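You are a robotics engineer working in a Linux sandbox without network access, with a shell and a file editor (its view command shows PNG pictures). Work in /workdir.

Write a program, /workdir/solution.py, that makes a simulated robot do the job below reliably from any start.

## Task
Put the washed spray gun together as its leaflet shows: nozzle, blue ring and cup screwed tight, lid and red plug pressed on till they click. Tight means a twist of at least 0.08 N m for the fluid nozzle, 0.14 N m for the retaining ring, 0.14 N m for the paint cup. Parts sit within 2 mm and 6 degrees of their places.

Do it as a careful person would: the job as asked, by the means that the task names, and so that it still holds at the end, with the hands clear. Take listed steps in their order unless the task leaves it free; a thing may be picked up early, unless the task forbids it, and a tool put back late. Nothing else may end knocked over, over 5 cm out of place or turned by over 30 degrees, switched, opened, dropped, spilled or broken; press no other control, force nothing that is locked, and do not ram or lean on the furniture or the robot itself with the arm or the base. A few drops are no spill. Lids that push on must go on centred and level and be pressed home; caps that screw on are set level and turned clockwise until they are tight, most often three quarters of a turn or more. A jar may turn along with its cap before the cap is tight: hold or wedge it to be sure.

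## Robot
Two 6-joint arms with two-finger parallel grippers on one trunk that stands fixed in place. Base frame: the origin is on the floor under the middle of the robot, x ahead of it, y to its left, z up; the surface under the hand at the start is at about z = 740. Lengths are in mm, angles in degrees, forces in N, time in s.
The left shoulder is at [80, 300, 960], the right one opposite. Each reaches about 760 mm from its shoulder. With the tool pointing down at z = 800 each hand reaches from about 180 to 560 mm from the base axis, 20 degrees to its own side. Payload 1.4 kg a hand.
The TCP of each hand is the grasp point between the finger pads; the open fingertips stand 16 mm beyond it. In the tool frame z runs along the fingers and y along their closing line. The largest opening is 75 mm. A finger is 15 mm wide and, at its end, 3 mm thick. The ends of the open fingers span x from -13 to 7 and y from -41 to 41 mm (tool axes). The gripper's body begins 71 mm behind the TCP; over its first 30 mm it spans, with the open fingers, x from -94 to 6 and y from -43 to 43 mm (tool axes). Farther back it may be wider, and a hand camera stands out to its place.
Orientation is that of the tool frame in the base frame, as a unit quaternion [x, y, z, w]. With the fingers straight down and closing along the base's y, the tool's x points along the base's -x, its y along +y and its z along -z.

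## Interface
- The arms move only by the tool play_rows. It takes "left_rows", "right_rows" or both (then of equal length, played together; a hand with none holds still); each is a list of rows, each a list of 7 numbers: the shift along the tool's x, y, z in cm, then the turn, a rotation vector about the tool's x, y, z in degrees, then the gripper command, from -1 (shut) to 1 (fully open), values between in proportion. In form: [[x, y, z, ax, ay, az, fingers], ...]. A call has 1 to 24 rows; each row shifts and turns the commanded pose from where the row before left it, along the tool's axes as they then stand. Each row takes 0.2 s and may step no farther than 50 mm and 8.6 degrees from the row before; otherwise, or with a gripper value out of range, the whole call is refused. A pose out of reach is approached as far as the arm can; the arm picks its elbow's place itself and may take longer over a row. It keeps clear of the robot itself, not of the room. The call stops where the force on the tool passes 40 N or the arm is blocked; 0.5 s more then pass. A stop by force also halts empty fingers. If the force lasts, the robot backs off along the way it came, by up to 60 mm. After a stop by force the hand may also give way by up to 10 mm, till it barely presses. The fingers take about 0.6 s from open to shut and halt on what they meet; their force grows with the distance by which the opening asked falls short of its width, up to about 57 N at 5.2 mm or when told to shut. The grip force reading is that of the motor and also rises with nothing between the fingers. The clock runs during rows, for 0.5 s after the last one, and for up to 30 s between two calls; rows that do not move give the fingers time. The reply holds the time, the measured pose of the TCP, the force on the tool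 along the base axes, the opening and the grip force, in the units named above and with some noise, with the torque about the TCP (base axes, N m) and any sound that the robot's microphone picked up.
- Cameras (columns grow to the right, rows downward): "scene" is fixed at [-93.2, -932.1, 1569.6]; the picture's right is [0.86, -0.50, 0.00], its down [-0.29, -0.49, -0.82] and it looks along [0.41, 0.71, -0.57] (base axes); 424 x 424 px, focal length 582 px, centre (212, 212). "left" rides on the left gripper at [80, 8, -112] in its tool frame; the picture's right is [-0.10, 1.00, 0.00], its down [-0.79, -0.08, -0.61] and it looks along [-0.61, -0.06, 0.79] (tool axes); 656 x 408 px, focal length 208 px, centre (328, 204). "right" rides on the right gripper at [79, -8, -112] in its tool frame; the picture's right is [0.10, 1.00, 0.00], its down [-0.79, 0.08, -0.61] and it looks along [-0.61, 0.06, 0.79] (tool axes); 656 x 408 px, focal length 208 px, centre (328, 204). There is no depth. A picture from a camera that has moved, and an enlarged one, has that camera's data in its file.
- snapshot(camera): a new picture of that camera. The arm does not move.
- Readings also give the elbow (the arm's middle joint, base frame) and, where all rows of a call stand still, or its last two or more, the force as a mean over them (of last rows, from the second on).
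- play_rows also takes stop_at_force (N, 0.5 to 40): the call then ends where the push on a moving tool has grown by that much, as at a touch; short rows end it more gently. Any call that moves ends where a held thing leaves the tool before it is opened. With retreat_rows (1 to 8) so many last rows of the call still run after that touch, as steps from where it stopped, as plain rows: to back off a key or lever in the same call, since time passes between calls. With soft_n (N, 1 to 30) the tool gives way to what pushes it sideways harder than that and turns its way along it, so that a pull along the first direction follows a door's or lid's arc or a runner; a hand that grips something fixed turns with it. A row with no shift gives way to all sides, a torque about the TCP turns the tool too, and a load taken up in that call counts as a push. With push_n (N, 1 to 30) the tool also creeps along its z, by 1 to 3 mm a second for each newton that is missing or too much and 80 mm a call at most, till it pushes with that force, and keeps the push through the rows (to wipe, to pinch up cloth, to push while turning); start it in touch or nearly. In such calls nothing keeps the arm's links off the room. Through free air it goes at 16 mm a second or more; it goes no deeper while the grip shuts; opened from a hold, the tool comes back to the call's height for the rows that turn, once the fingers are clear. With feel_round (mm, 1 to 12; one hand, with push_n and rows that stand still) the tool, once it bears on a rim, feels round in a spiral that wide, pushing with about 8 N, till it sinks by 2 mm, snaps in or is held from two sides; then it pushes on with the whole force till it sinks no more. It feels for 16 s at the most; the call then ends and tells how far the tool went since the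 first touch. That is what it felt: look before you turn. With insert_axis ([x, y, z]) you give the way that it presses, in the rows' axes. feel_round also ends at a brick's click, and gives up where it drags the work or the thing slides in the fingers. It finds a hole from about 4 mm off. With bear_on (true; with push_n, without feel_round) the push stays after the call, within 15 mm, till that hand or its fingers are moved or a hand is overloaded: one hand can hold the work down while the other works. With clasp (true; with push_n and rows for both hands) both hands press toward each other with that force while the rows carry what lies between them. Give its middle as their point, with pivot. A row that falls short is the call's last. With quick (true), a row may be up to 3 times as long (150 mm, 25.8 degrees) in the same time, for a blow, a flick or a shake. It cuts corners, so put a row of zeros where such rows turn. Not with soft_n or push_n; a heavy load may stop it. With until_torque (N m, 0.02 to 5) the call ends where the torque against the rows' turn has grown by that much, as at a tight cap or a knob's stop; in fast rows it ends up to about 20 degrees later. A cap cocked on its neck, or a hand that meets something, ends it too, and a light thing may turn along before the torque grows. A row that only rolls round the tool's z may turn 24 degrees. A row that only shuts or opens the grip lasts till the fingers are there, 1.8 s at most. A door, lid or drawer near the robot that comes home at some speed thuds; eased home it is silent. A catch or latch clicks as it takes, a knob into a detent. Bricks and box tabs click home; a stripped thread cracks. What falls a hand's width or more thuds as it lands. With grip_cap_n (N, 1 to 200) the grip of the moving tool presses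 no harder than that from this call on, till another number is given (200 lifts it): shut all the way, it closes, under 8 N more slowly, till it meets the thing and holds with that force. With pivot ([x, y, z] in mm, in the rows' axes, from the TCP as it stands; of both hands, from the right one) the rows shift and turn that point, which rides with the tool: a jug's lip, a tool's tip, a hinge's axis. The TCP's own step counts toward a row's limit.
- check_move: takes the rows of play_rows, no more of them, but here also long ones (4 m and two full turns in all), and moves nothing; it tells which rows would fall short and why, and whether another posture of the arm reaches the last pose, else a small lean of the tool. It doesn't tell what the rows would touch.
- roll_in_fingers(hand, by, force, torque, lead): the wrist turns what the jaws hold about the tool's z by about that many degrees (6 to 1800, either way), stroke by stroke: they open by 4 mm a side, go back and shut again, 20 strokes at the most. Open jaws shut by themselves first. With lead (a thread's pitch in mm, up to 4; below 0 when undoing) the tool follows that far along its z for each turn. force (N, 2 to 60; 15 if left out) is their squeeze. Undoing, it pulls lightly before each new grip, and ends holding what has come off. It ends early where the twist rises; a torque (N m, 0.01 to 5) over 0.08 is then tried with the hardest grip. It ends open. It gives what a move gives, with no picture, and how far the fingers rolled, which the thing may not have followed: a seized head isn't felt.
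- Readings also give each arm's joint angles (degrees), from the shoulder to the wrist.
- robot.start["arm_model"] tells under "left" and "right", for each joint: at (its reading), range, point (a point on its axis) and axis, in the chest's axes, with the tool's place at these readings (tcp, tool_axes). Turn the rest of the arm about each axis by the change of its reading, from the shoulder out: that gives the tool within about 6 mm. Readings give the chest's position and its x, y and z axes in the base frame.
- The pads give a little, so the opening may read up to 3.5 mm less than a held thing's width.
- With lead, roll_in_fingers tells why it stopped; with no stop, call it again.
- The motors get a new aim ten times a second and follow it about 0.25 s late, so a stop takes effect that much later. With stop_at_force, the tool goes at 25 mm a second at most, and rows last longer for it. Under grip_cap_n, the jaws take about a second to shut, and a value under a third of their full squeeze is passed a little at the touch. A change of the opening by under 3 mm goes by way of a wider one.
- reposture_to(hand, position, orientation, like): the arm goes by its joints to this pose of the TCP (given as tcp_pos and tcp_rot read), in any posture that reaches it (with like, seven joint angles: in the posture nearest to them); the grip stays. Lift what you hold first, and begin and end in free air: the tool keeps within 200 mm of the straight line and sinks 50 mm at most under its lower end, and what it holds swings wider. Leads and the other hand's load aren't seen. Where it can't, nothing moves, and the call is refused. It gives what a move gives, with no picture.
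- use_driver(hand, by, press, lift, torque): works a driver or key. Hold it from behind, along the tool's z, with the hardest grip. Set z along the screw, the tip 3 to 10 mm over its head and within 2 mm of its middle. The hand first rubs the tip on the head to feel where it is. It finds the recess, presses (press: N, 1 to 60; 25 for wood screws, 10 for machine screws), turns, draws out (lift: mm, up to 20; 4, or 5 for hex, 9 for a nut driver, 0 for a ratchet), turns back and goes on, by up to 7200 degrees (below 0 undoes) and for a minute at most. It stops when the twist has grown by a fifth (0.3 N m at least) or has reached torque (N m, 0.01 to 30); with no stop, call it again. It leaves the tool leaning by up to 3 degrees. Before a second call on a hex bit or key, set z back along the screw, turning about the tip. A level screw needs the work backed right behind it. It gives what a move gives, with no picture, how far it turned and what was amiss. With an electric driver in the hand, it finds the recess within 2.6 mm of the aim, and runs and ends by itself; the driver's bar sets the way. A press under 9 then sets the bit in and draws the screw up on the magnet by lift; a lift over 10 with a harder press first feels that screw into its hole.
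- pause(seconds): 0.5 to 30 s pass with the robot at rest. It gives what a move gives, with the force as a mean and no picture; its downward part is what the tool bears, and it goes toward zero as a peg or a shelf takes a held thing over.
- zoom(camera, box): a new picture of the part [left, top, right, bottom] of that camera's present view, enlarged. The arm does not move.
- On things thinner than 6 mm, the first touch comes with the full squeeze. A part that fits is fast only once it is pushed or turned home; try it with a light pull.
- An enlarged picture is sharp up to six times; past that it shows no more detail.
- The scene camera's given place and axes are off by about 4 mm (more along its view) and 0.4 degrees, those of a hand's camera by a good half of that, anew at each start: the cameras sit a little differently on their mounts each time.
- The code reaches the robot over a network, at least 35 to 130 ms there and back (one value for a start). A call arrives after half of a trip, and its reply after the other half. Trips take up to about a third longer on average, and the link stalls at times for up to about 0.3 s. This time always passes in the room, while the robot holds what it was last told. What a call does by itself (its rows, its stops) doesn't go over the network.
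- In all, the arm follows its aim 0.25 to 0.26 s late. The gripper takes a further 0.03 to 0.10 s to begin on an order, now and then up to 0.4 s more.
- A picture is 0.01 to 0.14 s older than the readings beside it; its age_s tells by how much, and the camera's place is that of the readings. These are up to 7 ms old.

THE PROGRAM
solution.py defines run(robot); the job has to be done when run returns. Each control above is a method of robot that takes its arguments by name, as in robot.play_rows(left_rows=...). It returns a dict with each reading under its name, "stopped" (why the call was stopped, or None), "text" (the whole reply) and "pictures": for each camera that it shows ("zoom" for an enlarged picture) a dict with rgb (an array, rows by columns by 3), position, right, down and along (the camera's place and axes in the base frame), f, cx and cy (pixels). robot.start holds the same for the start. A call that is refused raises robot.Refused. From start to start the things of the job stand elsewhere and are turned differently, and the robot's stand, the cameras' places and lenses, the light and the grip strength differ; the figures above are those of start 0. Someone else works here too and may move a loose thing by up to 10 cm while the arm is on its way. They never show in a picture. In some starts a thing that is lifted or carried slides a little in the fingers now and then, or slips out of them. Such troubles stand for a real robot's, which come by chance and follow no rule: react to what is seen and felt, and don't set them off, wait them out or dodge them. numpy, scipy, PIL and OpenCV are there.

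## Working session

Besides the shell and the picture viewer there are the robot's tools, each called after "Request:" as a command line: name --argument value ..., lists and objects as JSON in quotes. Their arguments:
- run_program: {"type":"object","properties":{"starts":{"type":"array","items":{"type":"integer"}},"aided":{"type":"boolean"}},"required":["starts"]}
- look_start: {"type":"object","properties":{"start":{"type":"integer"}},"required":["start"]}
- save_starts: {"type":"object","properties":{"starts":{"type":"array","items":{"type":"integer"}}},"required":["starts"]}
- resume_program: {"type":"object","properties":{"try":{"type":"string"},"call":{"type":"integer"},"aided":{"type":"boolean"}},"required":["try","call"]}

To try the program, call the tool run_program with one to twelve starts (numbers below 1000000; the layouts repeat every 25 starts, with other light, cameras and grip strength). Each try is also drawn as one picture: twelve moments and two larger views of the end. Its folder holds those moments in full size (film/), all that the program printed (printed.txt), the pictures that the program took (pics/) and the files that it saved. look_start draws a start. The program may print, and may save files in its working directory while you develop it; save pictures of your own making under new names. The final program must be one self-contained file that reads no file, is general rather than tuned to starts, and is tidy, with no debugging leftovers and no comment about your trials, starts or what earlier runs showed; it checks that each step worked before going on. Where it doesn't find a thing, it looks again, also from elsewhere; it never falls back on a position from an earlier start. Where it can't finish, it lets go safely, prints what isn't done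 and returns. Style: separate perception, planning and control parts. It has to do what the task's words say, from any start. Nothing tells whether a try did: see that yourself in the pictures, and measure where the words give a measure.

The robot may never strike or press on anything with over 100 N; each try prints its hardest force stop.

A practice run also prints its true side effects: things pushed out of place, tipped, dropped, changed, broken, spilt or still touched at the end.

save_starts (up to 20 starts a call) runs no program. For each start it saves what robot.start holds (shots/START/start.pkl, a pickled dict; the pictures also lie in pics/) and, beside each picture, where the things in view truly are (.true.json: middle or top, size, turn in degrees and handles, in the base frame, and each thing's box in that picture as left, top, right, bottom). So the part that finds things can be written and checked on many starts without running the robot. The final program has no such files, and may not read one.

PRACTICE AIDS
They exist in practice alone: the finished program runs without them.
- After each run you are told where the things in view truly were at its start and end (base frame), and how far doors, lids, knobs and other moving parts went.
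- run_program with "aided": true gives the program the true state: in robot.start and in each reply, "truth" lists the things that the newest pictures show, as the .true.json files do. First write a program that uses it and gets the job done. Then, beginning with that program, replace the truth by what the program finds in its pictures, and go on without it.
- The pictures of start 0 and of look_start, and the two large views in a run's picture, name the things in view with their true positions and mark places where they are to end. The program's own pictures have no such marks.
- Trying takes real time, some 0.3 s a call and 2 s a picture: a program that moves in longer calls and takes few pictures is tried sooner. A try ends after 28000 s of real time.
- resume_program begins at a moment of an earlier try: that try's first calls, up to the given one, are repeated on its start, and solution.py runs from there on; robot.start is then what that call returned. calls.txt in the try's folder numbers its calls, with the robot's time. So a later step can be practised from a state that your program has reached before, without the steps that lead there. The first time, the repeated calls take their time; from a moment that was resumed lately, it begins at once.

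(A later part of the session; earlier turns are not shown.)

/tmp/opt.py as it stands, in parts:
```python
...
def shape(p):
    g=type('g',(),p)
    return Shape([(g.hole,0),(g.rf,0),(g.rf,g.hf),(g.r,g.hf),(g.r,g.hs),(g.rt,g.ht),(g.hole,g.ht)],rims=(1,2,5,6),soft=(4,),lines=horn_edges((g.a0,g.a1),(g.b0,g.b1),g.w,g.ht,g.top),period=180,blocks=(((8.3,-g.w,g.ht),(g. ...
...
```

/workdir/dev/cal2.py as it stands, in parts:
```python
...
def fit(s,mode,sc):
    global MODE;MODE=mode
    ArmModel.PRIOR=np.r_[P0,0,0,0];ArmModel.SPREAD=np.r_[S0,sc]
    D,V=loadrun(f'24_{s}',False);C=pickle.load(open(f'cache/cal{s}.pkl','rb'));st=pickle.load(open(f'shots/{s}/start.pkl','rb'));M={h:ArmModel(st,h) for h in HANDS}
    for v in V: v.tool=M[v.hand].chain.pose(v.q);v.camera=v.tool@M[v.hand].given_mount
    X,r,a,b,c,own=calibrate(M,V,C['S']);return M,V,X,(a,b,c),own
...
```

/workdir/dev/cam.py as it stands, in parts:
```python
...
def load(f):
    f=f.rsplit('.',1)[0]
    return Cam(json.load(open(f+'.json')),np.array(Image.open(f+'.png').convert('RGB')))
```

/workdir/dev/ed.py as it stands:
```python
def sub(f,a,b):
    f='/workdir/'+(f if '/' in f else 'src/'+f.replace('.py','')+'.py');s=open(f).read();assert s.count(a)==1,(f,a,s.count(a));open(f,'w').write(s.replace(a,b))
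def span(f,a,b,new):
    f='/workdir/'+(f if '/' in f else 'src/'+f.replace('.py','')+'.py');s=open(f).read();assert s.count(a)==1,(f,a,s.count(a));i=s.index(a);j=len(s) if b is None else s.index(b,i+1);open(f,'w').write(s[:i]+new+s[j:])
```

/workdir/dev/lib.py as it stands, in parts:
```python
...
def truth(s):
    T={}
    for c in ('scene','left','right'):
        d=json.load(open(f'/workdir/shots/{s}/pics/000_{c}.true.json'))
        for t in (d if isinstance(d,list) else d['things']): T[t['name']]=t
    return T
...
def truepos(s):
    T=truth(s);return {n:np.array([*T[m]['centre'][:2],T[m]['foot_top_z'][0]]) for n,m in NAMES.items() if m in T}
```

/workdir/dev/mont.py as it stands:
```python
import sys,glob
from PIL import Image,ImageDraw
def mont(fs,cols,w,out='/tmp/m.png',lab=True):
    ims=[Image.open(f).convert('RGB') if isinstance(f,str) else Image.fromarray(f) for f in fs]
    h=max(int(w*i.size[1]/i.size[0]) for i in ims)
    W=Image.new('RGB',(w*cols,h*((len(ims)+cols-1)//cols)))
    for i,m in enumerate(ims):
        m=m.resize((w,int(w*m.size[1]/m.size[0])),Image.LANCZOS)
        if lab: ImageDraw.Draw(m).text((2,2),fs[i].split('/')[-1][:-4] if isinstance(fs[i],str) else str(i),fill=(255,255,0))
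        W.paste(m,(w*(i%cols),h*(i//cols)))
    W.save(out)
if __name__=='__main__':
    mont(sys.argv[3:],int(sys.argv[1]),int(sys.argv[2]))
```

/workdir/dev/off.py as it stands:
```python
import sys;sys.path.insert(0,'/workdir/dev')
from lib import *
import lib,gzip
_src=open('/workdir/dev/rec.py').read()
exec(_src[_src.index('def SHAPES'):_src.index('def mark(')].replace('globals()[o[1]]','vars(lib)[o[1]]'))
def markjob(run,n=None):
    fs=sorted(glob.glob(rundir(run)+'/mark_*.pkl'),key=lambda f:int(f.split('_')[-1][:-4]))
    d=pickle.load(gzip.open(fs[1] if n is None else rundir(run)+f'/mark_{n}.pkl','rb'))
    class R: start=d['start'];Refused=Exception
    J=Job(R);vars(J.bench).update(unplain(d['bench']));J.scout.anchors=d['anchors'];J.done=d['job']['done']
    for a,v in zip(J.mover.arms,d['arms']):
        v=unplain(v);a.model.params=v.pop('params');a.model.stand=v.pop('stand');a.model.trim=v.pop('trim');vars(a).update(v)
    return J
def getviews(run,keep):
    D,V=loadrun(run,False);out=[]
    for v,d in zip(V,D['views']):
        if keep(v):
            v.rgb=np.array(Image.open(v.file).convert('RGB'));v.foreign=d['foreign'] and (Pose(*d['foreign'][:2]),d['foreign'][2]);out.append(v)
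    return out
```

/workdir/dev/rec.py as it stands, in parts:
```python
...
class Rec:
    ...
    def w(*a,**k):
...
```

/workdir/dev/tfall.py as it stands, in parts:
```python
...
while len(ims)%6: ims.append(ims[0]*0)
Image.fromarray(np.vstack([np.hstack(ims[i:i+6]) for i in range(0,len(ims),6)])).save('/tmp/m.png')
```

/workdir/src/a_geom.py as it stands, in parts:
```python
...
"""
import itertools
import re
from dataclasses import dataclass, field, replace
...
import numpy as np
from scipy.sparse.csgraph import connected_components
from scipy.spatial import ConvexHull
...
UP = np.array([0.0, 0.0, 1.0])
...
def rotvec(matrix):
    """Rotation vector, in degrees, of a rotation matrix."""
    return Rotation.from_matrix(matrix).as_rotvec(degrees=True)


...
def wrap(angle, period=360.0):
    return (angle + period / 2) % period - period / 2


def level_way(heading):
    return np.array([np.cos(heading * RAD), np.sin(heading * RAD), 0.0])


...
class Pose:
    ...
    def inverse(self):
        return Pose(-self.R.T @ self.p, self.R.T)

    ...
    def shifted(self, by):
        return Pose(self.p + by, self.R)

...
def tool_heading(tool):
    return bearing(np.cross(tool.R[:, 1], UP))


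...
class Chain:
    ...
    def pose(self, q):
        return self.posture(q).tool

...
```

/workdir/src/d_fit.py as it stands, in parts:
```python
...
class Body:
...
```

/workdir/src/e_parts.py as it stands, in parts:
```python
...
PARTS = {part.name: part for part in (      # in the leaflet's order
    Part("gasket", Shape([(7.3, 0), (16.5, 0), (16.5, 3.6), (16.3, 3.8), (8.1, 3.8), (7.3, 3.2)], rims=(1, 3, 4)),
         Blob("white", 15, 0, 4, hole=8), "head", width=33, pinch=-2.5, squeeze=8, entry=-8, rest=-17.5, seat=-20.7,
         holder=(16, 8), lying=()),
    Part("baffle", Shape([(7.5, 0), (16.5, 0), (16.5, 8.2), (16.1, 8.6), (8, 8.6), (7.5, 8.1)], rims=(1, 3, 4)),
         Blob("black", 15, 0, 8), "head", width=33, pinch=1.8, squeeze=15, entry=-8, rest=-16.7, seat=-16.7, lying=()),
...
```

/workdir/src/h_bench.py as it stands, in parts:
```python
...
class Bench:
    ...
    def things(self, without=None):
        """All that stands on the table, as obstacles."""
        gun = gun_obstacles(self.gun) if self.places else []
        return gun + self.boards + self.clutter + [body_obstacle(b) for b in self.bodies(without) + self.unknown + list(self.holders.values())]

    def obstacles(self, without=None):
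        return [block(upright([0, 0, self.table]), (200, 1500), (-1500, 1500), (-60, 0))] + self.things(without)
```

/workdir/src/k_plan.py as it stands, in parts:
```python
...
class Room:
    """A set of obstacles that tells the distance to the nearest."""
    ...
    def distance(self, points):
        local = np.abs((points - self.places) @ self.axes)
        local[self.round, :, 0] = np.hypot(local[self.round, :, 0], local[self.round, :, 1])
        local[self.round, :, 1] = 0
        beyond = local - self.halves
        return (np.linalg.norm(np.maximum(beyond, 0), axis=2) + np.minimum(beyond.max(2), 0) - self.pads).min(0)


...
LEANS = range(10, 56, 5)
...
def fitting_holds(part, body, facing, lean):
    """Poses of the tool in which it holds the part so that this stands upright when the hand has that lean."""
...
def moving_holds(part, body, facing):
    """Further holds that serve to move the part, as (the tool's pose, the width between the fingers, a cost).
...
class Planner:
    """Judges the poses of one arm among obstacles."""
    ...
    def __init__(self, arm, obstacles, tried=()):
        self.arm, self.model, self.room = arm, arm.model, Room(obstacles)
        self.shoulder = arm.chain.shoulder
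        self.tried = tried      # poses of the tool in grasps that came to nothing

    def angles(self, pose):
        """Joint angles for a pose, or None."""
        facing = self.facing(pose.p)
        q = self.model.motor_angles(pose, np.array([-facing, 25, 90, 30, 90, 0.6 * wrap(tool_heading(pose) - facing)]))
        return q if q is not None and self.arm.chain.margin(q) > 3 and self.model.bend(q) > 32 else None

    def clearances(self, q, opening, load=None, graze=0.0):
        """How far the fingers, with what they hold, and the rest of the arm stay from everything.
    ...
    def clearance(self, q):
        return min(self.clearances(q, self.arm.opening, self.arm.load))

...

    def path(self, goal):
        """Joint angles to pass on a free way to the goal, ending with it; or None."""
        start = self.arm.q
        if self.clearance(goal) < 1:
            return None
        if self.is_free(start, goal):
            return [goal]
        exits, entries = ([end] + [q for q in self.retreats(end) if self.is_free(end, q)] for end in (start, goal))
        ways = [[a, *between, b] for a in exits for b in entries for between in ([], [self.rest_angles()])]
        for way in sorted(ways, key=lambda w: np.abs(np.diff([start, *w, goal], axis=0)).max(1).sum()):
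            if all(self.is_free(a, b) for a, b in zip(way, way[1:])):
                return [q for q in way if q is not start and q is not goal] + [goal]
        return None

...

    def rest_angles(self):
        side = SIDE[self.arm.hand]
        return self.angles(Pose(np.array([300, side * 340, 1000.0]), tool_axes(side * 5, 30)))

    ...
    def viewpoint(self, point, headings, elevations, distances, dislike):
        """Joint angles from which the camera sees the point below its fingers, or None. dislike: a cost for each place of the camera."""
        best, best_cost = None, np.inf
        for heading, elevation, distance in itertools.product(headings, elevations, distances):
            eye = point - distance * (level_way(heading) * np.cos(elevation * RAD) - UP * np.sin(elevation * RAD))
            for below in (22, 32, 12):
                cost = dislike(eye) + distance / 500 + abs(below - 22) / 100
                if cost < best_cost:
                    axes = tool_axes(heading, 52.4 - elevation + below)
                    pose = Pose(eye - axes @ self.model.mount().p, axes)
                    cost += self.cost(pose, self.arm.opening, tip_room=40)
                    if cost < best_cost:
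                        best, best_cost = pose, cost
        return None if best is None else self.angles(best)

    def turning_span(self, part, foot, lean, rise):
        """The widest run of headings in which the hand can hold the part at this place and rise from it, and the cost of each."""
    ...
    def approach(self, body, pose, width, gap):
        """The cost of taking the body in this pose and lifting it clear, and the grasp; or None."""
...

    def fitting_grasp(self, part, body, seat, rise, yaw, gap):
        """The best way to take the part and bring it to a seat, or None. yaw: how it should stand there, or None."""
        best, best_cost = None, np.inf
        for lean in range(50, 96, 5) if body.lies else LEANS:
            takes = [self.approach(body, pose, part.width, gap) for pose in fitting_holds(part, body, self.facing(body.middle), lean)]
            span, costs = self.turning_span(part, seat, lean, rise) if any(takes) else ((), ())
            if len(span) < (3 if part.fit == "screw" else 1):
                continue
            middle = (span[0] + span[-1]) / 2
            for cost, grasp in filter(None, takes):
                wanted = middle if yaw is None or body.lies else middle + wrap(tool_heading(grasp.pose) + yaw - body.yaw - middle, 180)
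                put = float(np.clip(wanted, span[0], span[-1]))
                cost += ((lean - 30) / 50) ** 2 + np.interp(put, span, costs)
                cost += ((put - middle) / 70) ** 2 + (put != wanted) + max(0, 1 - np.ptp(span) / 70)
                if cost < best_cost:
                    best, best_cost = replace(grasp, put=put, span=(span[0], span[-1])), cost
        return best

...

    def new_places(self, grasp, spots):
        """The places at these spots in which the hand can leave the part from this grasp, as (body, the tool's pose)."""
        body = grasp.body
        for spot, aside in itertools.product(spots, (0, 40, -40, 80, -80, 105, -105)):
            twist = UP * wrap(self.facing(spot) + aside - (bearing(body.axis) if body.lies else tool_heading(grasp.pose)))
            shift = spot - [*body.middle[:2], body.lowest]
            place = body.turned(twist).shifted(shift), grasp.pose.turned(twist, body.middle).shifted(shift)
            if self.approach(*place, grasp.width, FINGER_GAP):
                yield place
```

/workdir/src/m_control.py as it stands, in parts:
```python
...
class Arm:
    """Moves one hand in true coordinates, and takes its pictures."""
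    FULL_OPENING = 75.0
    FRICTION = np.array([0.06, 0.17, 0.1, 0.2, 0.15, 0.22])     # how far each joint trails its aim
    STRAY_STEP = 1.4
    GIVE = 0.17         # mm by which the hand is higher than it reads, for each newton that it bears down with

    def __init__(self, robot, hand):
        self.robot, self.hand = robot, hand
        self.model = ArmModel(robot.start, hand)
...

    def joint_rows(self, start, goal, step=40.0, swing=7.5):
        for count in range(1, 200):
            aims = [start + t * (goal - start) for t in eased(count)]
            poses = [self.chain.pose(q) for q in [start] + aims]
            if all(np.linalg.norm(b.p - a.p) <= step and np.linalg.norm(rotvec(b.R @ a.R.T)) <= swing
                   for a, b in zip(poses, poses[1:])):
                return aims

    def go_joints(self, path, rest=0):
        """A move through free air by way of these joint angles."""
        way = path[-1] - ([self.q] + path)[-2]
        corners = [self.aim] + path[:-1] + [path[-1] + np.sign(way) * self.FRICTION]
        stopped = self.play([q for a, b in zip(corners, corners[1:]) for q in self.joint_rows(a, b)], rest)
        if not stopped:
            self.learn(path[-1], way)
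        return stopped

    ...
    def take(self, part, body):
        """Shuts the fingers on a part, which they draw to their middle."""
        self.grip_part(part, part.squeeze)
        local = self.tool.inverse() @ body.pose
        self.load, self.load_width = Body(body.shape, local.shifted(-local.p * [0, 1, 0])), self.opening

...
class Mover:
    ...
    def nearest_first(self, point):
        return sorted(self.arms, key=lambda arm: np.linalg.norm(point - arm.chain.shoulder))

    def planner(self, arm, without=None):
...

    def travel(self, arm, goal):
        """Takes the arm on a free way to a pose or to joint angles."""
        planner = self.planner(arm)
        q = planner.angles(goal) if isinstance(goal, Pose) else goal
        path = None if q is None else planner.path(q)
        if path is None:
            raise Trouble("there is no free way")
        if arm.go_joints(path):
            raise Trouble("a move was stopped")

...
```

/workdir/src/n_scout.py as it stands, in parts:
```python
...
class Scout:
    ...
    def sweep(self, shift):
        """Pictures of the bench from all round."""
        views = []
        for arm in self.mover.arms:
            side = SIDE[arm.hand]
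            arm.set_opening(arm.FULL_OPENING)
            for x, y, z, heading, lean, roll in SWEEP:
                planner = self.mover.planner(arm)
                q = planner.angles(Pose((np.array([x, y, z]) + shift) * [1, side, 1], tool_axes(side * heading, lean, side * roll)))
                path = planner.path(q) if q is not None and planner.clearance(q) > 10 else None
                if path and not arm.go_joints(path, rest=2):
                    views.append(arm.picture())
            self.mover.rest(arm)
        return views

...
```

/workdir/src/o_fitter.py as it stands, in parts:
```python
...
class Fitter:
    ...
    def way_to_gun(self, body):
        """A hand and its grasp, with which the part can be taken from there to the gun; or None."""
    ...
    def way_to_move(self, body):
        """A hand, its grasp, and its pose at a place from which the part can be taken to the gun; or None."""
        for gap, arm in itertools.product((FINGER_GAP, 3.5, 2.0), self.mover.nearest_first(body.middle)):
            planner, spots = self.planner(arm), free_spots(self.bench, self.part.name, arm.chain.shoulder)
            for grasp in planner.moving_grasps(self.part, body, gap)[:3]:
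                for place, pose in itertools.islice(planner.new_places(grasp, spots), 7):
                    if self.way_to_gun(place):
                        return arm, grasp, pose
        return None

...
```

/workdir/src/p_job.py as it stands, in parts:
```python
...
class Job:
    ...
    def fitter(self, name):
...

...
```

```bash
cd /workdir && cat > /tmp/a.py <<'E'
import sys;sys.path.insert(0,'/workdir/dev')
from lib import *
T=truth(15)
for n,t in T.items(): print(n,{k:v for k,v in t.items() if k not in('name','box')})
for s in range(25):
    T=truth(s);P=truepos(s)
    g=[t for n,t in T.items() if 'gun' in n]
    print(s,[(t['name'][:9],t['centre'],t['yaw']) for t in g][:1],' '.join(f"{n[:3]}({p[0]:.0f},{p[1]:.0f})" for n,p in P.items()))
E
python3 /tmp/a.py | cut -c1-260
```

```text
head gasket {'centre': [455.0, 42.0, 758.0], 'size': [33.0, 33.0, 4.0], 'yaw': -90.0, 'tilt': 0, 'foot_top_z': [756.0, 760.0]}
air baffle {'centre': [347.0, 137.0, 744.0], 'size': [33.0, 33.0, 9.0], 'yaw': -88.0, 'tilt': 0, 'foot_top_z': [740.0, 749.0]}
air cap {'centre': [599.0, -61.0, 757.0], 'size': [33.0, 33.0, 35.0], 'yaw': -76.0, 'tilt': 0, 'foot_top_z': [740.0, 775.0]}
stick filter {'centre': [535.0, -335.0, 765.0], 'size': [12.0, 12.0, 28.0], 'yaw': -90.0, 'tilt': 0, 'foot_top_z': [751.0, 779.0]}
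paint strainer {'centre': [553.0, -249.0, 750.0], 'size': [50.0, 50.0, 21.0], 'yaw': -89.0, 'tilt': 0, 'foot_top_z': [740.0, 761.0]}
fluid nozzle {'centre': [528.0, 124.0, 751.0], 'size': [19.0, 22.0, 22.0], 'yaw': -106.0, 'tilt': 0, 'foot_top_z': [740.0, 762.0]}
retaining ring {'centre': [630.0, 4.0, 752.0], 'size': [44.0, 44.0, 24.0], 'yaw': -105.0, 'tilt': 0, 'foot_top_z': [740.0, 764.0]}
paint cup {'centre': [535.0, -390.0, 790.0], 'size': [50.0, 50.0, 85.0], 'yaw': -90.0, 'tilt': 0, 'foot_top_z': [748.0, 833.0]}
cup lid {'centre': [443.0, -449.0, 751.0], 'size': [57.0, 57.0, 22.0], 'yaw': -55.0, 'tilt': 0, 'foot_top_z': [740.0, 762.0]}
vent plug {'centre': [620.0, -325.0, 755.0], 'size': [14.0, 14.0, 18.0], 'yaw': -90.0, 'tilt': 0, 'foot_top_z': [746.0, 764.0]}
walnut diamond {'centre': [610.0, 200.0, 746.0], 'size': [76.0, 32.0, 13.0], 'yaw': 3.0, 'tilt': 0, 'foot_top_z': [740.0, 753.0]}
holly diamond {'centre': [605.0, 270.0, 746.0], 'size': [76.0, 32.0, 13.0], 'yaw': -4.0, 'tilt': 0, 'foot_top_z': [740.0, 753.0]}
candle stand top {'centre': [590.0, 445.0, 753.0], 'size': [230.0, 230.0, 21.0], 'yaw': -90.0, 'tilt': 0, 'foot_top_z': [743.0, 764.0]}
padauk square {'centre': [705.0, 273.0, 746.0], 'size': [41.0, 41.0, 13.0], 'yaw': -88.0, 'tilt': 0, 'foot_top_z': [740.0, 753.0]}
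0 [] gas(455,142) baf(368,195) noz(651,167) air(609,91) rin(553,162) fil(535,-235) cup(535,-290) str(372,-153) lid(330,-319) plu(620,-225)
1 [] gas(455,142) baf(381,163) noz(511,225) air(569,129) rin(605,232) fil(535,-235) cup(535,-290) str(331,-219) lid(360,-335) plu(620,-225)
2 [] gas(455,142) baf(342,75) noz(523,252) air(520,122) rin(608,123) fil(535,-235) cup(535,-290) str(411,-245) lid(331,-303) plu(620,-225)
3 [] gas(455,142) baf(424,82) noz(506,139) air(565,119) rin(714,126) fil(535,-235) cup(535,-290) str(409,-179) lid(333,-321) plu(620,-225)
4 [] gas(455,142) baf(348,183) noz(599,182) air(605,106) rin(522,114) fil(535,-235) cup(535,-290) str(421,-142) lid(384,-254) plu(620,-225)
5 [] gas(455,142) baf(340,205) noz(535,191) air(631,118) rin(543,133) fil(535,-235) cup(535,-290) str(331,-146) lid(421,-319) plu(620,-225)
6 [] gas(455,142) baf(402,216) noz(401,138) air(533,145) rin(659,169) fil(535,-235) cup(535,-290) str(419,-193) lid(319,-276) plu(620,-225)
7 [] gas(455,142) baf(327,80) noz(638,217) air(571,16) rin(533,119) fil(535,-235) cup(535,-290) str(336,-120) lid(334,-257) plu(620,-225)
8 [] gas(455,142) baf(534,171) noz(644,211) air(640,114) rin(555,106) fil(535,-235) cup(535,-290) str(446,-241) lid(439,-341) plu(620,-225)
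9 [] gas(455,142) baf(570,238) noz(631,105) air(399,63) rin(560,92) fil(535,-235) cup(535,-290) str(349,-157) lid(374,-293) plu(620,-225)
10 [] gas(455,142) baf(515,227) noz(384,234) air(645,102) rin(577,223) fil(535,-235) cup(535,-290) str(406,-243) lid(442,-325) plu(620,-225)
11 [] gas(455,142) baf(577,155) noz(437,90) air(529,95) rin(637,198) fil(535,-235) cup(535,-290) str(357,-142) lid(322,-270) plu(620,-225)
12 [] gas(455,142) baf(383,98) noz(630,214) air(654,73) rin(547,158) fil(535,-235) cup(535,-290) str(366,-197) lid(381,-333) plu(620,-225)
13 [] gas(455,142) baf(346,89) noz(514,220) air(560,63) rin(653,147) fil(535,-235) cup(535,-290) str(366,-110) lid(368,-300) plu(620,-225)
14 [] gas(455,142) baf(534,179) noz(610,91) air(549,121) rin(656,182) fil(535,-235) cup(535,-290) str(413,-143) lid(332,-279) plu(620,-225)
15 [] gas(455,42) baf(347,137) noz(528,124) air(599,-61) rin(630,4) fil(535,-335) cup(535,-390) str(553,-249) lid(443,-449) plu(620,-325)
16 [] gas(455,142) baf(364,201) noz(545,205) air(396,107) rin(543,126) fil(535,-235) cup(535,-290) str(396,-158) lid(363,-279) plu(620,-225)
17 [] gas(455,142) baf(460,213) noz(550,177) air(400,107) rin(619,112) fil(535,-235) cup(535,-290) str(397,-191) lid(365,-276) plu(620,-225)
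18 [] gas(455,42) baf(404,101) noz(528,125) air(605,-51) rin(592,24) fil(535,-335) cup(535,-390) str(539,-255) lid(331,-306) plu(620,-325)
19 [] gas(455,142) baf(510,85) noz(395,148) air(567,97) rin(619,183) fil(535,-235) cup(535,-290) str(450,-187) lid(339,-202) plu(620,-225)
20 [] gas(455,142) baf(363,214) noz(408,107) air(598,76) rin(579,227) fil(535,-235) cup(535,-290) str(387,-169) lid(346,-273) plu(620,-225)
21 [] gas(455,142) baf(359,119) noz(553,205) air(527,118) rin(599,143) fil(535,-235) cup(535,-290) str(371,-183) lid(367,-272) plu(620,-225)
22 [] gas(455,142) baf(549,231) noz(403,223) air(599,22) rin(527,113) fil(535,-235) cup(535,-290) str(389,-158) lid(372,-303) plu(620,-225)
23 [] gas(455,142) baf(434,220) noz(567,184) air(570,96) rin(634,190) fil(535,-235) cup(535,-290) str(429,-262) lid(330,-194) plu(620,-225)
24 [] gas(455,142) baf(393,143) noz(460,84) air(524,151) rin(602,124) fil(535,-235) cup(535,-290) str(322,-109) lid(330,-249) plu(620,-225)
```

```bash
cd /workdir && cat > /tmp/a.py <<'E'
import sys;sys.path.insert(0,'/workdir/dev')
from lib import *
ims=[]
for s in (15,18,19,20,21,22,23,24):
    d=pickle.load(open(f'shots/{s}/start.pkl','rb'))
    im=np.array(d['pictures']['scene']['rgb']).copy();cv2.putText(im,str(s),(5,25),0,.8,(255,255,0),2);ims.append(im)
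Image.fromarray(np.vstack([np.hstack(ims[:4]),np.hstack(ims[4:])])).save('/tmp/m.png')
E
python3 /tmp/a.py
```

```text
(no output)
```

View /tmp/m.png

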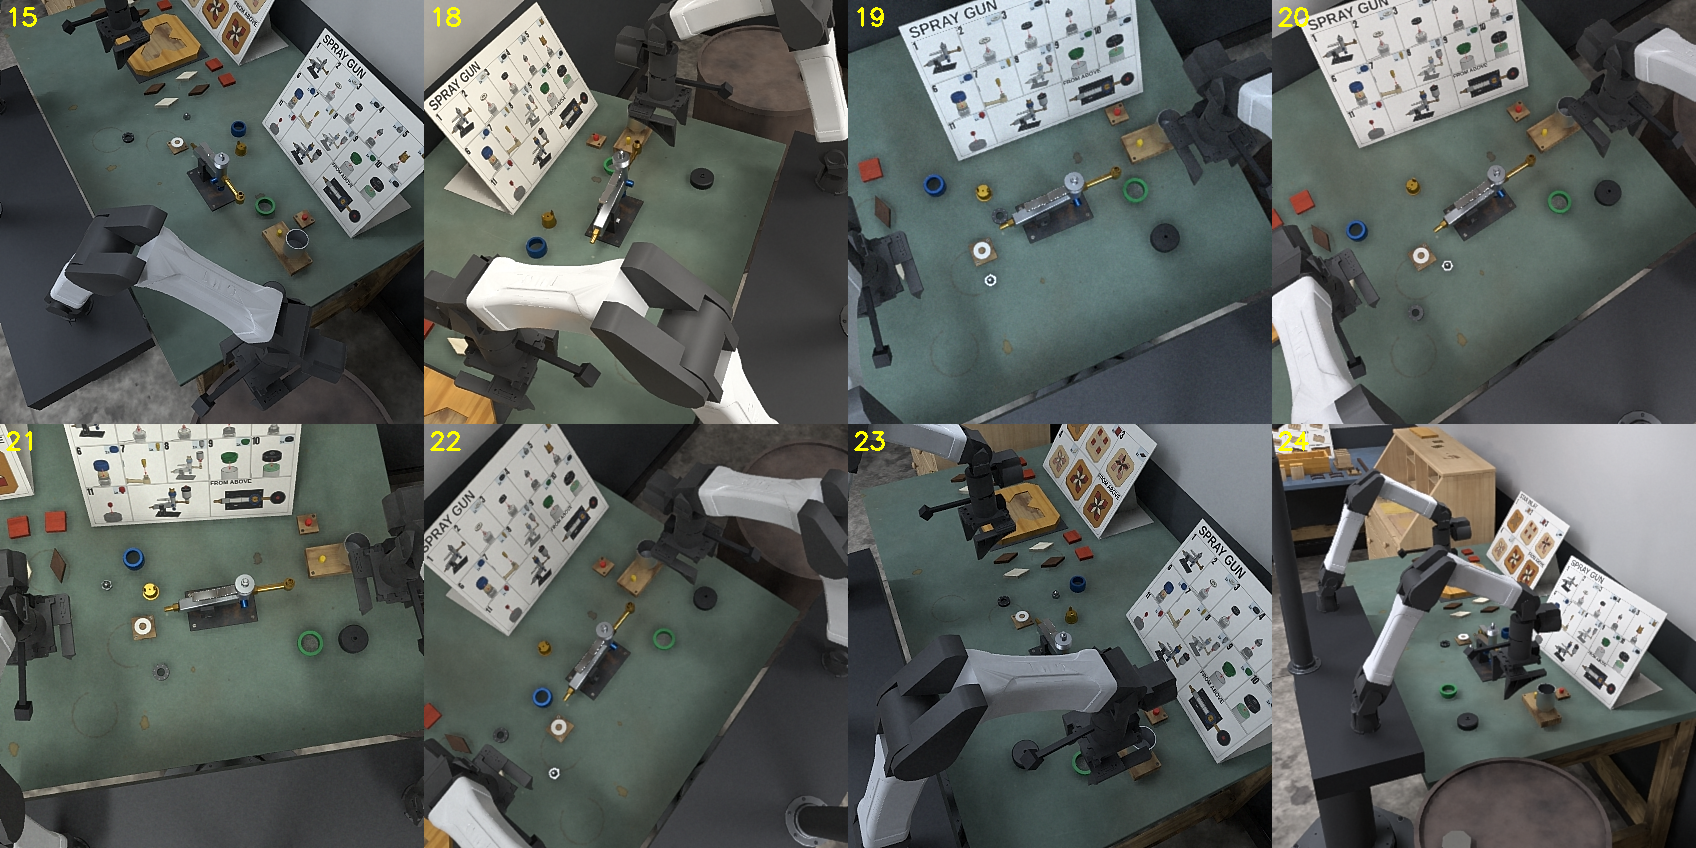

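```bash
cd /workdir && sed -n '/mark strainer/,$p' runs/042_start15/log.txt | grep -v 'spot_part\|aim_camera' | cut -c1-220 | head -60; echo; sed -n '/mark strainer/,$p' runs/042_start18/log.txt | grep -v 'spot_part\|aim_camera' | cut -c1-220 | head -30
```

```text
 611 == mark strainer call 611 t None cpu 91
 611 MOUNT strainer 0
 611  all_in_place [ 546.52 -249.41  736.35]
 616  way_to_gun: [right Grasp(strainer[ 546.52 -249.41  736.35] y-0.0 t0.0 take 36 lean 10 open 62.0 lift [ 0.   0.  32.5] put 8 span [-62.  78.])]
 616  pick right Grasp(strainer[ 546.52 -249.41  736.35] y-0.0 t0.0 take 36 lean 10 open 62.0 lift [ 0.   0.  32.5] put 8 span [-62.  78.])
 625   take: op49.0 F[-6.3 -0.4  0.9]
 627  pick: None [ 77.7   -4.28 -80.55] tilt [ 0.01 -0.  ] F[ 3.8 -0.3 -2.2] T-0.02 op49.0 
 627  bring
 627   !! bring there is no free way
 627  !! TROUBLE strainer there is no free way
 627 recover _ 1
 628 MOUNT strainer 1
 628  bring
 628   !! bring there is no free way
 628  !! TROUBLE strainer there is no free way
 628 recover _ 2
 629  lay_down P[ 547.15 -250.13  765.83]
 643  lay_down: None  F[-1.9 -0.3 -1.2] T0.02 op62.0 
 645  !! recover there is no free way
 645 == mark strainer call 645 t 1070.0 cpu 93
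 645 MOUNT strainer 2
 645  survey 2
 695   find_parts _
 701   find_parts: clutter [248 321  16  22   9] [450  40  49  49   8] [491 268  31  64  18] [594 399 160 265  30] [495 199  31  55  18] [ 534 -373  139   79   22] [602 268  31  64  18] [605 196  31  58  18] [ 617 -325  
 701  way_to_gun: [right Grasp(strainer[ 547.01 -249.55  735.34] y-0.0 t0.0 take 36 lean 10 open 62.0 lift [ 0.   0.  32.5] put 8 span [-62.  78.])]
 701  pick right Grasp(strainer[ 547.01 -249.55  735.34] y-0.0 t0.0 take 36 lean 10 open 62.0 lift [ 0.   0.  32.5] put 8 span [-62.  78.])
 702   !! pick there is no free way
 702  !! TROUBLE strainer there is no free way
 702 recover _ 3
 703 == mark strainer call 703 t 1167.4 cpu 101
 703 MOUNT strainer 3
 703  survey 3
 755   find_parts _
 761   find_parts: clutter [249 321  16  25   9] [450  40  49  49   8] [491 268  31  64  18] [594 399 160 265  30] [497 198  28  58  18] [ 533 -372   75  135   22] [600 267  28  61  18] [608 196  31  64  18] [ 614 -325  
 761  way_to_gun: [right Grasp(strainer[ 546.57 -249.53  735.21] y-0.0 t0.0 take 36 lean 10 open 62.0 lift [ 0.   0.  32.5] put 8 span [-62.  78.])]
 761  pick right Grasp(strainer[ 546.57 -249.53  735.21] y-0.0 t0.0 take 36 lean 10 open 62.0 lift [ 0.   0.  32.5] put 8 span [-62.  78.])
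 762   !! pick there is no free way
 762  !! TROUBLE strainer there is no free way
 762 recover _ 4
 763 == mark strainer call 763 t 1263.4 cpu 108
 763 MOUNT strainer 4
 763  survey 4
 815   find_parts _
 821   find_parts: clutter [249 321  16  19   9] [450  40  49  49   8] [492 268  31  61  18] [596 399 160 268  30] [496 199  56  31  18] [ 534 -375  136   79   22] [602 268  31  64  18] [606 196  31  61  18] [ 618 -325  
 821  way_to_gun: [right Grasp(strainer[ 546.7  -249.51  735.33] y0.0 t0.0 take 36 lean 10 open 62.0 lift [ 0.   0.  32.5] put 8 span [-62.  78.])]
 821  pick right Grasp(strainer[ 546.7  -249.51  735.33] y0.0 t0.0 take 36 lean 10 open 62.0 lift [ 0.   0.  32.5] put 8 span [-62.  78.])
 822   !! pick there is no free way
 822  !! TROUBLE strainer there is no free way
 822 recover _ 5
 823 == mark strainer call 823 t 1359.3 cpu 115
 823 MOUNT strainer 5
 823  survey 5
 871   find_parts _
 877   find_parts: clutter [251 321  16  16   9] [450  40  49  49   8] [491 268  31  64  18] [594 399 160 265  30] [496 199  56  31  18] [ 531 -373  139   79   22] [602 267  28  64  18] [606 196  31  61  18] [ 614 -325  
 877  way_to_gun: [right Grasp(strainer[ 546.75 -249.45  735.32] y-0.0 t0.0 take 36 lean 10 open 62.0 lift [ 0.   0.  32.5] put 8 span [-62.  78.])]
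 877  pick right Grasp(strainer[ 546.75 -249.45  735.32] y-0.0 t0.0 take 36 lean 10 open 62.0 lift [ 0.   0.  32.5] put 8 span [-62.  78.])
 878   !! pick there is no free way
 878  !! TROUBLE strainer there is no free way
 878 recover _ 6
 879 == mark strainer call 879 t 1447.0 cpu 121

1001 == mark strainer call 1001 t None cpu 217
1001 MOUNT strainer 0
1001  all_in_place [ 535.3  -253.43  734.97]
1005  way_to_gun: None
1005  way_to_gun: [right Grasp(strainer[330.     0.   736.03] y2.4 t0.0 take 48 lean 30 open 62.0 lift [ 0.   0.  32.5] put 8 span [-62.  78.])]
1005  way_to_move: [right Grasp(strainer[ 535.3  -253.43  734.97] y0.0 t0.0 take 46 lean 0 open 62.0 lift [ 0.   0.  29.5] put 0 span []) P[331.34   1.49 768.53]]
1005  pick right Grasp(strainer[ 535.3  -253.43  734.97] y0.0 t0.0 take 46 lean 0 open 62.0 lift [ 0.   0.  29.5] put 0 span [])
1006   !! pick there is no free way
1006  !! TROUBLE strainer there is no free way
1006 recover _ 1
1007 == mark strainer call 1007 t 1756.2 cpu 228
1007 MOUNT strainer 1
1007  survey 1
1059   find_parts _
1065   find_parts: clutter [249 322  13  19   9] [450  43  49  49   8] [491 270  28  64  18] [495 201  28  61  18] [594 400 264 156  30] [ 537 -369  136   79   22] [600 270  28  61  18] [606 199  31  61  18] [ 618 -321  
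1065  way_to_gun: None
1065  way_to_gun: [right Grasp(strainer[330.     0.   736.03] y2.3 t0.0 take 48 lean 30 open 62.0 lift [ 0.   0.  32.5] put 8 span [-62.  78.])]
1065  way_to_move: [right Grasp(strainer[ 535.82 -252.35  734.97] y0.0 t0.0 take 46 lean 0 open 62.0 lift [ 0.   0.  29.5] put 0 span []) P[331.34   1.49 768.53]]
1065  pick right Grasp(strainer[ 535.82 -252.35  734.97] y0.0 t0.0 take 46 lean 0 open 62.0 lift [ 0.   0.  29.5] put 0 span [])
1075   take: op49.0 F[7.  1.1 2. ]
1077  pick: None [ 64.24 -10.13 -83.3 ] tilt [-0.11 -0.03] F[ 7.4  1.2 -1.7] T-0.02 op49.0 
1077  lay_down P[331.34   1.49 768.53]
1077   !! lay_down there is no free way
1077  !! TROUBLE strainer there is no free way
1077 recover _ 2
1078  lay_down P[ 537.74 -250.96  768.95]
1091  lay_down: None  F[-5.7 -0.1 -0.7] T0.01 op62.1 
1093  !! recover there is no free way
1093 == mark strainer call 1093 t 1900.5 cpu 245
1093 MOUNT strainer 2
```

```bash
cd /workdir && cat > /tmp/a.py <<'E'
import sys;sys.path.insert(0,'/workdir/dev')
from off import *
J=markjob('42_15',611);F=J.fitter('strainer');b=J.bench.loose['strainer']
t=time.time();arm,g=F.way_to_gun(b);print(time.time()-t)
P=J.mover.planner(arm);arm.opening=62
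q=P.angles(g.pose.shifted(g.lift))
t=time.time()
for i in range(200): P.clearance(q)
print('clear ms',(time.time()-t)*5)
t=time.time()
for i in range(50): P.angles(g.pose)
print('ik ms',(time.time()-t)*20)
for h in (0,30,60,100,140,180,220):
    q=P.angles(g.pose.shifted(g.lift+h*UP));print(h,q,None if q is None else np.round(P.clearances(q,62),1))
print([(o.pose.p,np.array(o.half)) for o in J.bench.boards])
E
python3 /tmp/a.py
```

```text
0.7090854644775391
clear ms 1.2955200672149658
ik ms 1.3024568557739258
0 [  5.82  57.14  59.08  52.91  83.04 -25.93] [20.3  4.9]
30 [  5.81  55.58  55.12  58.45  83.04 -25.94] [20.3  5.6]
60 [  5.8   54.92  49.5   64.72  83.04 -25.95] [20.3  9.1]
100 [  5.78  56.46  37.46  75.22  83.03 -25.96] [23.4 35.1]
140 None None
180 None None
220 None None
[(array([ 766.49, -217.38,  875.5 ]), array([236.28, 176.51,   4.98])), (array([845.63, 439.55, 873.2 ]), array([218.85, 173.07,   4.75]))]
```

```bash
cd /workdir && cp -r src old/src_ctx6 && cat > /tmp/e.py <<'E'
import sys;sys.path.insert(0,'/workdir/dev')
from ed import *
sub('a_geom','import itertools\n','import copy\nimport functools\nimport itertools\n')
sub('a_geom','import connected_components','import connected_components, dijkstra')
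sub('k_plan','''        self.shoulder = arm.chain.shoulder
        self.tried = tried ''','''        self.shoulder, self.opening, self.load = arm.chain.shoulder, arm.opening, arm.load
        self.tried = tried ''')
sub('k_plan','return min(self.clearances(q, self.arm.opening, self.arm.load))','return min(self.clearances(q, self.opening, self.load))')
sub('k_plan','self.cost(pose, self.arm.opening, tip_room=40)','self.cost(pose, self.opening, tip_room=40)')
span('k_plan','    def path(self, goal):','    def rest_angles','''    def path(self, goal, start=None):
        """Joint angles to pass on a free way to the goal, ending with it; or None."""
        ends = [self.arm.q if start is None else start, goal]
        if any(end is None for end in ends) or self.clearance(goal) < 1:
            return None
        if self.is_free(*ends):
            return [goal]
        stops = np.array(ends + [self.rest_angles()] + [q for end in ends for q in self.retreats(end)])
        lengths = np.abs(stops[:, None] - stops).max(2) + 5
        is_free = functools.lru_cache(None)(lambda a, b: self.is_free(stops[a], stops[b]))
        while (onward := dijkstra(lengths, indices=1, return_predecessors=True)[1])[0] >= 0:
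            way = [0]
            while way[-1] != 1:
                way.append(onward[way[-1]])
            blocked = next((leg for leg in zip(way, way[1:]) if not is_free(*sorted(leg))), None)
            if blocked is None:
                return list(stops[way[1:]])
            lengths[blocked] = lengths[blocked[::-1]] = np.inf
        return None

    def retreats(self, q):
        """Postures that lead away from this one: small steps toward more room while it is tight, then free air above and around."""
        def shifted(shifts):
            tool = self.model.tool(q)
            return [near for near in (self.angles(tool.shifted(shift)) for shift in shifts) if near is not None]

        def merit(near):
            return min(self.clearance(near), 2 * self.BERTH) + 0.1 * self.model.tool(near).p[2]
        steps, facing = [], self.facing(self.model.tool(q).p)
        while self.clearance(q) < self.BERTH + 4 and len(steps) < 8:
            around = [UP * up + level_way(way) * 12 for up in (0, 20) for way in range(0, 360, 45)] + [20 * UP]
            best = max((near for near in shifted(around) if self.is_free(q, near)), key=merit, default=q)
            if merit(best) < merit(q) + 0.5:
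                break
            steps.append(q := best)
        shifts = [(50, 0, 0), (90, 0, 0), (110, 20, 0), (180, 60, 0), (20, 80, 0), (100, 130, 0), (260, 100, 0), (70, 90, 50), (70, 90, -50)]
        return steps + [far for far in shifted([UP * up - level_way(facing + aside) * back for up, back, aside in shifts]) if self.clearance(far) > self.BERTH]

    def paces(self, path):
        """How far the tool may go in a row on each leg of a path; the arm cuts corners, so less where it is tight."""
        gaps = np.array([self.clearance(q) for q in [self.arm.q] + path])
        return np.clip(2.5 * np.minimum(gaps[1:], gaps[:-1]), 15, 40)

    def leads_out(self, grasp):
        """Whether there is a free way between this grasp and the open, even with the part between the open fingers."""
        loaded = copy.copy(self)
        loaded.opening, loaded.load = grasp.opening, Body(grasp.body.shape, grasp.pose.inverse() @ grasp.body.pose)
        return loaded.path(self.rest_angles(), self.angles(grasp.pose.shifted(grasp.lift))) is not None

''')
span('k_plan','    def fitting_grasp(','    def new_places','''    def best_first(self, takes):
        """Of these (cost, grasp), the best few that the hand can get to."""
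        return filter(self.leads_out, [grasp for _, grasp in sorted(takes, key=lambda take: take[0])[:8]])

    def fitting_grasp(self, part, body, seat, rise, yaw, gap):
        """The best way to take the part and bring it to a seat, or None. yaw: how it should stand there, or None."""
        found = []
        for lean in range(50, 96, 5) if body.lies else LEANS:
            takes = [self.approach(body, pose, part.width, gap) for pose in fitting_holds(part, body, self.facing(body.middle), lean)]
            span, costs = self.turning_span(part, seat, lean, rise) if any(takes) else ((), ())
            if len(span) < (3 if part.fit == "screw" else 1):
                continue
            middle = (span[0] + span[-1]) / 2
            for cost, grasp in filter(None, takes):
                wanted = middle if yaw is None or body.lies else middle + wrap(tool_heading(grasp.pose) + yaw - body.yaw - middle, 180)
                put = float(np.clip(wanted, span[0], span[-1]))
                cost += ((lean - 30) / 50) ** 2 + np.interp(put, span, costs)
                cost += ((put - middle) / 70) ** 2 + (put != wanted) + max(0, 1 - np.ptp(span) / 70)
                found.append((cost, replace(grasp, put=put, span=(span[0], span[-1]))))
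        return next(self.best_first(found), None)

    def moving_grasps(self, part, body, gap):
        """The ways to take the part that only serve to move it, the best first."""
        return self.best_first([(take[0] + cost, take[1]) for pose, width, cost in moving_holds(part, body, self.facing(body.middle))
                                if (take := self.approach(body, pose, width, gap))])

''')
sub('o_fitter','for grasp in planner.moving_grasps(self.part, body, gap)[:3]:','for grasp in itertools.islice(planner.moving_grasps(self.part, body, gap), 3):')
sub('m_control','def joint_rows(self, start, goal, step=40.0, swing=7.5):','def joint_rows(self, start, goal, step):')
sub('m_control','np.linalg.norm(rotvec(b.R @ a.R.T)) <= swing\n                   for a, b','np.linalg.norm(rotvec(b.R @ a.R.T)) <= step * 3 / 16 for a, b')
sub('m_control','''    def go_joints(self, path, rest=0):
        """A move through free air by way of these joint angles."""''','''    def go_joints(self, path, paces, rest=0):
        """A move through free air by way of these joint angles, with rows as long as the paces at most."""''')
sub('m_control','for a, b in zip(corners, corners[1:]) for q in self.joint_rows(a, b)]','for leg in zip(corners, corners[1:], paces) for q in self.joint_rows(*leg)]')
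sub('m_control','''        q = planner.angles(goal) if isinstance(goal, Pose) else goal
        path = None if q is None else planner.path(q)
''','''        path = planner.path(planner.angles(goal) if isinstance(goal, Pose) else goal)
''')
sub('m_control','if arm.go_joints(path):','if arm.go_joints(path, planner.paces(path)):')
sub('n_scout','arm.go_joints(path, rest=2)','arm.go_joints(path, planner.paces(path), rest=2)')
sub('n_scout','''        path = None if q is None else planner.path(q)
''','''        path = planner.path(q)
''')
sub('n_scout','            arm.go_joints(path)\n','            arm.go_joints(path, planner.paces(path))\n')
E
python3 /tmp/e.py && cat > /tmp/a.py <<'E'
import sys;sys.path.insert(0,'/workdir/dev')
from off import *
for run,n in (('42_15',611),('42_18',1001)):
    J=markjob(run,n);F=J.fitter('strainer');b=J.bench.loose['strainer']
    t=time.time();w=F.way_to_gun(b) or F.way_to_move(b);print(time.time()-t)
    arm,g=w[:2];arm.opening=62;J.mover.arms[0].q=J.mover.planner(J.mover.arms[0]).rest_angles()
    P=J.mover.planner(arm);t=time.time()
    path=P.path(P.angles(g.pose.shifted(g.lift)));print(time.time()-t,tool_heading(g.pose),P.paces(path))
    for q in [arm.q]+path: print(q,arm.model.tool(q).p,np.round(P.clearances(q,62),1))
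E
python3 /tmp/a.py
```

```text
13.175236463546753
0.4250509738922119 -74.06307106925591 [40.   40.   17.63]
[ 6.57 12.38 93.21 43.01 87.93  3.06] [ 464.65 -245.95  973.89] [21.6 95.2]
[19.06  2.88 87.86 58.45 93.89 14.07] [ 398.18 -185.27 1043.9 ] [102.  180.7]
[-11.92  46.98  53.78  77.26  88.21  65.94] [ 504.85 -346.17  908.35] [77.1 68.9]
[-0.19 60.52 53.87 63.59 88.04 77.67] [ 547.07 -251.33  798.35] [7.8 7.1]
13.782806634902954Traceback (most recent call last):
  File "/tmp/a.py", line 6, in <module>
    arm,g=w[:2];arm.opening=62;J.mover.arms[0].q=J.mover.planner(J.mover.arms[0]).rest_angles()
          ~^^^^
TypeError: 'NoneType' object is not subscriptable
```

```bash
cd /workdir && cat > /tmp/a.py <<'E'
import sys;sys.path.insert(0,'/workdir/dev')
from off import *
import lib
J=markjob('42_15',611);F=J.fitter('strainer');b=J.bench.loose['strainer']
o=Planner.leads_out
def lo(s,g):
    r=o(s,g);print('==',r,tool_heading(g.pose),g.pose.R[2,2],g.lift)
    L=copy.copy(s);L.opening,L.load=g.opening,Body(g.body.shape,g.pose.inverse()@g.body.pose)
    q=L.angles(g.pose.shifted(g.lift))
    for q in [q]+L.retreats(q): print('   ',q,s.model.tool(q).p,np.round(L.clearances(q,62,L.load),1))
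    return True
Planner.leads_out=lo
F.way_to_gun(b)
print(J.bench.places['inlet'].pose.p,J.bench.fitted['cup'].pose.p)
E
python3 /tmp/a.py
```

```text
== False 35.93692893074409 -0.984807753012208 [ 0.   0.  32.5]
    [  5.82  57.14  59.08  52.91  83.04 -25.93] [ 545.79 -249.92  799.32] [20.3  4.9]
    [  4.75  58.56  51.77  58.9   82.89 -26.99] [ 554.28 -258.41  819.32] [27.5 14.2]
    [  3.72  61.32  41.94  66.06  82.75 -28.02] [ 562.76 -266.89  839.32] [34.  22.1]
    [ -5.02  43.72  58.24  68.31  81.64 -36.73] [ 512.27 -341.41  909.32] [28.  56.2]
[ 469.91 -245.94  862.88] [ 469.91 -245.94  850.68]
```

```bash
cd /workdir && cat > /tmp/e.py <<'E'
import sys;sys.path.insert(0,'/workdir/dev')
from ed import *
span('k_plan','        shifts = [(50, 0, 0), (90','    def paces','''        backs = [0 * UP] + [-far * level_way(facing + aside) for far, aside in ((25, 0), (70, 0), (130, 0), (70, 50), (70, -50), (70, 90), (70, -90))]
        shifts = [UP * up + back for up in (20, 55, 110, 180, 260) for back in backs]
        return steps + [far for far in shifted(shifts) if self.clearance(far) > self.BERTH]

''')
E
python3 /tmp/e.py && cat > /tmp/a.py <<'E'
import sys;sys.path.insert(0,'/workdir/dev')
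from off import *
for run,n in (('42_15',611),('42_18',1001)):
    J=markjob(run,n);F=J.fitter('strainer');b=J.bench.loose['strainer']
    t=time.time();w=F.way_to_gun(b) or F.way_to_move(b);print(time.time()-t)
    arm,g=w[:2];arm.opening=62;J.mover.arms[0].q=J.mover.planner(J.mover.arms[0]).rest_angles()
    P=J.mover.planner(arm);t=time.time()
    path=P.path(P.angles(g.pose.shifted(g.lift)));print(time.time()-t,tool_heading(g.pose),P.paces(path))
    for q in [arm.q]+path: print(q,arm.model.tool(q).p,np.round(P.clearances(q,62),1))
E
python3 /tmp/a.py
```

```text
1.8513360023498535
1.1259815692901611 35.93692893074409 [40. 40. 15.]
[ 6.57 12.38 93.21 43.01 87.93  3.06] [ 464.65 -245.95  973.89] [21.6 95.2]
[-4.24 14.16 86.41 48.48 82.77 -6.49] [ 473.92 -315.33  993.89] [ 42.6 117.5]
[  3.72  61.32  41.94  66.06  82.75 -28.02] [ 562.76 -266.89  839.32] [34.  22.1]
[  5.82  57.14  59.08  52.91  83.04 -25.93] [ 545.79 -249.92  799.32] [20.3  4.9]
14.861202955245972Traceback (most recent call last):
  File "/tmp/a.py", line 6, in <module>
    arm,g=w[:2];arm.opening=62;J.mover.arms[0].q=J.mover.planner(J.mover.arms[0]).rest_angles()
          ~^^^^
TypeError: 'NoneType' object is not subscriptable
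```

```bash
cd /workdir && cat > /tmp/a.py <<'E'
import sys;sys.path.insert(0,'/workdir/dev')
from off import *
J=markjob('42_18',589);B=J.bench
print(B.fitted.keys(),{k:v.pose.p for k,v in B.loose.items()},[u.pose.p for u in B.unknown],B.places['inlet'].pose.p)
J=markjob('42_18',1001);B=J.bench;cup=B.fitted.pop('cup')
F=J.fitter('strainer');b=B.loose['strainer']
t=time.time();w=F.way_to_move(b);print(time.time()-t)
arm,g=w[:2];arm.opening=62
P=J.mover.planner(arm,'strainer');print(tool_heading(g.pose),g.pose.R[2,2],g.opening,P.clearances(P.angles(g.pose),g.opening),w[2].p)
E
python3 /tmp/a.py
```

```text
dict_keys(['gasket', 'baffle', 'nozzle', 'air cap', 'ring', 'filter']) {'strainer': array([ 535.4 , -251.46,  735.84]), 'lid': array([ 329.  , -305.33,  734.92]), 'plug': array([ 616.36, -322.8 ,  741.73])} [array([449.  , 328.01, 702.03])] [ 472.19 -242.65  863.67]
8.688798189163208
-84.40418268259708 -1.0 62.0 (np.float64(15.434656376840394), np.float64(7.867815063891005)) [331.34   1.49 768.53]
```

```bash
cd /workdir && cat > dev/pocket.py <<'E'
import sys;sys.path.insert(0,'/workdir/dev')
from off import *
J=markjob('42_18',1001);B=J.bench;cup=B.fitted['cup'];I=B.places['inlet'].pose.p
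name=sys.argv[1];part=PARTS[name];b0=B.loose[name];del B.loose['lid' if name=='strainer' else 'strainer']
if sys.argv[2]=='0': del B.fitted['cup']
room=Room(B.things(name))
for dx in range(125,-101,-25):
    row=[]
    for dy in range(125,-101,-25):
        b=b0.shifted([I[0]+dx-b0.pose.p[0],I[1]+dy-b0.pose.p[1],0])
        if room.distance(b.pose.p[None]+[0,0,5])[0]<part.shape.radius+8: row.append('  # ');continue
        best=None
        for arm in J.mover.nearest_first(b.middle):
            P=Planner(arm,B.obstacles(name));g=next(P.moving_grasps(part,b,6.0),None)
            if g: best=min(P.clearances(P.angles(g.pose.shifted(g.lift*s)),g.opening)[1] for s in (0,.5,1));break
        row.append('  - ' if best is None else '%3d%s'%(best,arm.hand[0]))
    print('%4d'%dx,' '.join(row),flush=True)
E
(OMP_NUM_THREADS=1 python3 dev/pocket.py strainer 0 > /tmp/p0.txt &  OMP_NUM_THREADS=1 python3 dev/pocket.py strainer 1 > /tmp/p1.txt; wait); cat /tmp/p0.txt; echo; cat /tmp/p1.txt
```

```text
 125  18r  22r  20r  31r  24r  23r   #    #    #    # 
 100  13r  18r  25r  21r  24r  21r   #    #    #    # 
  75   -    -   18r  10r  10r  12r   #    #    #    # 
  50   #    #    #    #    #    7r   #    #    #    # 
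  25   #    #    #    #    #    5r   #    #    #    # 
   0   #    #    #    #    #    7r  20r   #    #    # 
 -25   #    #    #    #    #   21r  25r  26r  27r  38r
 -50   #    #    #    #    #   31r  34r  35r  39r  41r
 -75   #    #    #    #   39r  39r  27r  27r  39r  46r
-100  39r  39r  27r  37r  41r  48r  51r  51r  35r  48r

 125  16r  19r  17r  36r  30r  28r   #    #    #    # 
 100   5r  18r  25r  15r  16r  20r   #    #    #    # 
  75   -    -    -    -    -    4r   #    #    #    # 
  50   #    #    #    #    #    -    #    #    #    # 
  25   #    #    #    #    #    -    #    #    #    # 
   0   #    #    #    #    #    -   10r   #    #    # 
 -25   #    #    #    #    #   10r  15r  26r  26r  28r
 -50   #    #    #    #    #   24r  26r  26r  25r  27r
 -75   #    #    #    #   30r  37r  39r  39r  39r  32r
-100  39r  39r  27r  26r  27r  29r  32r  32r  40r  34r
```

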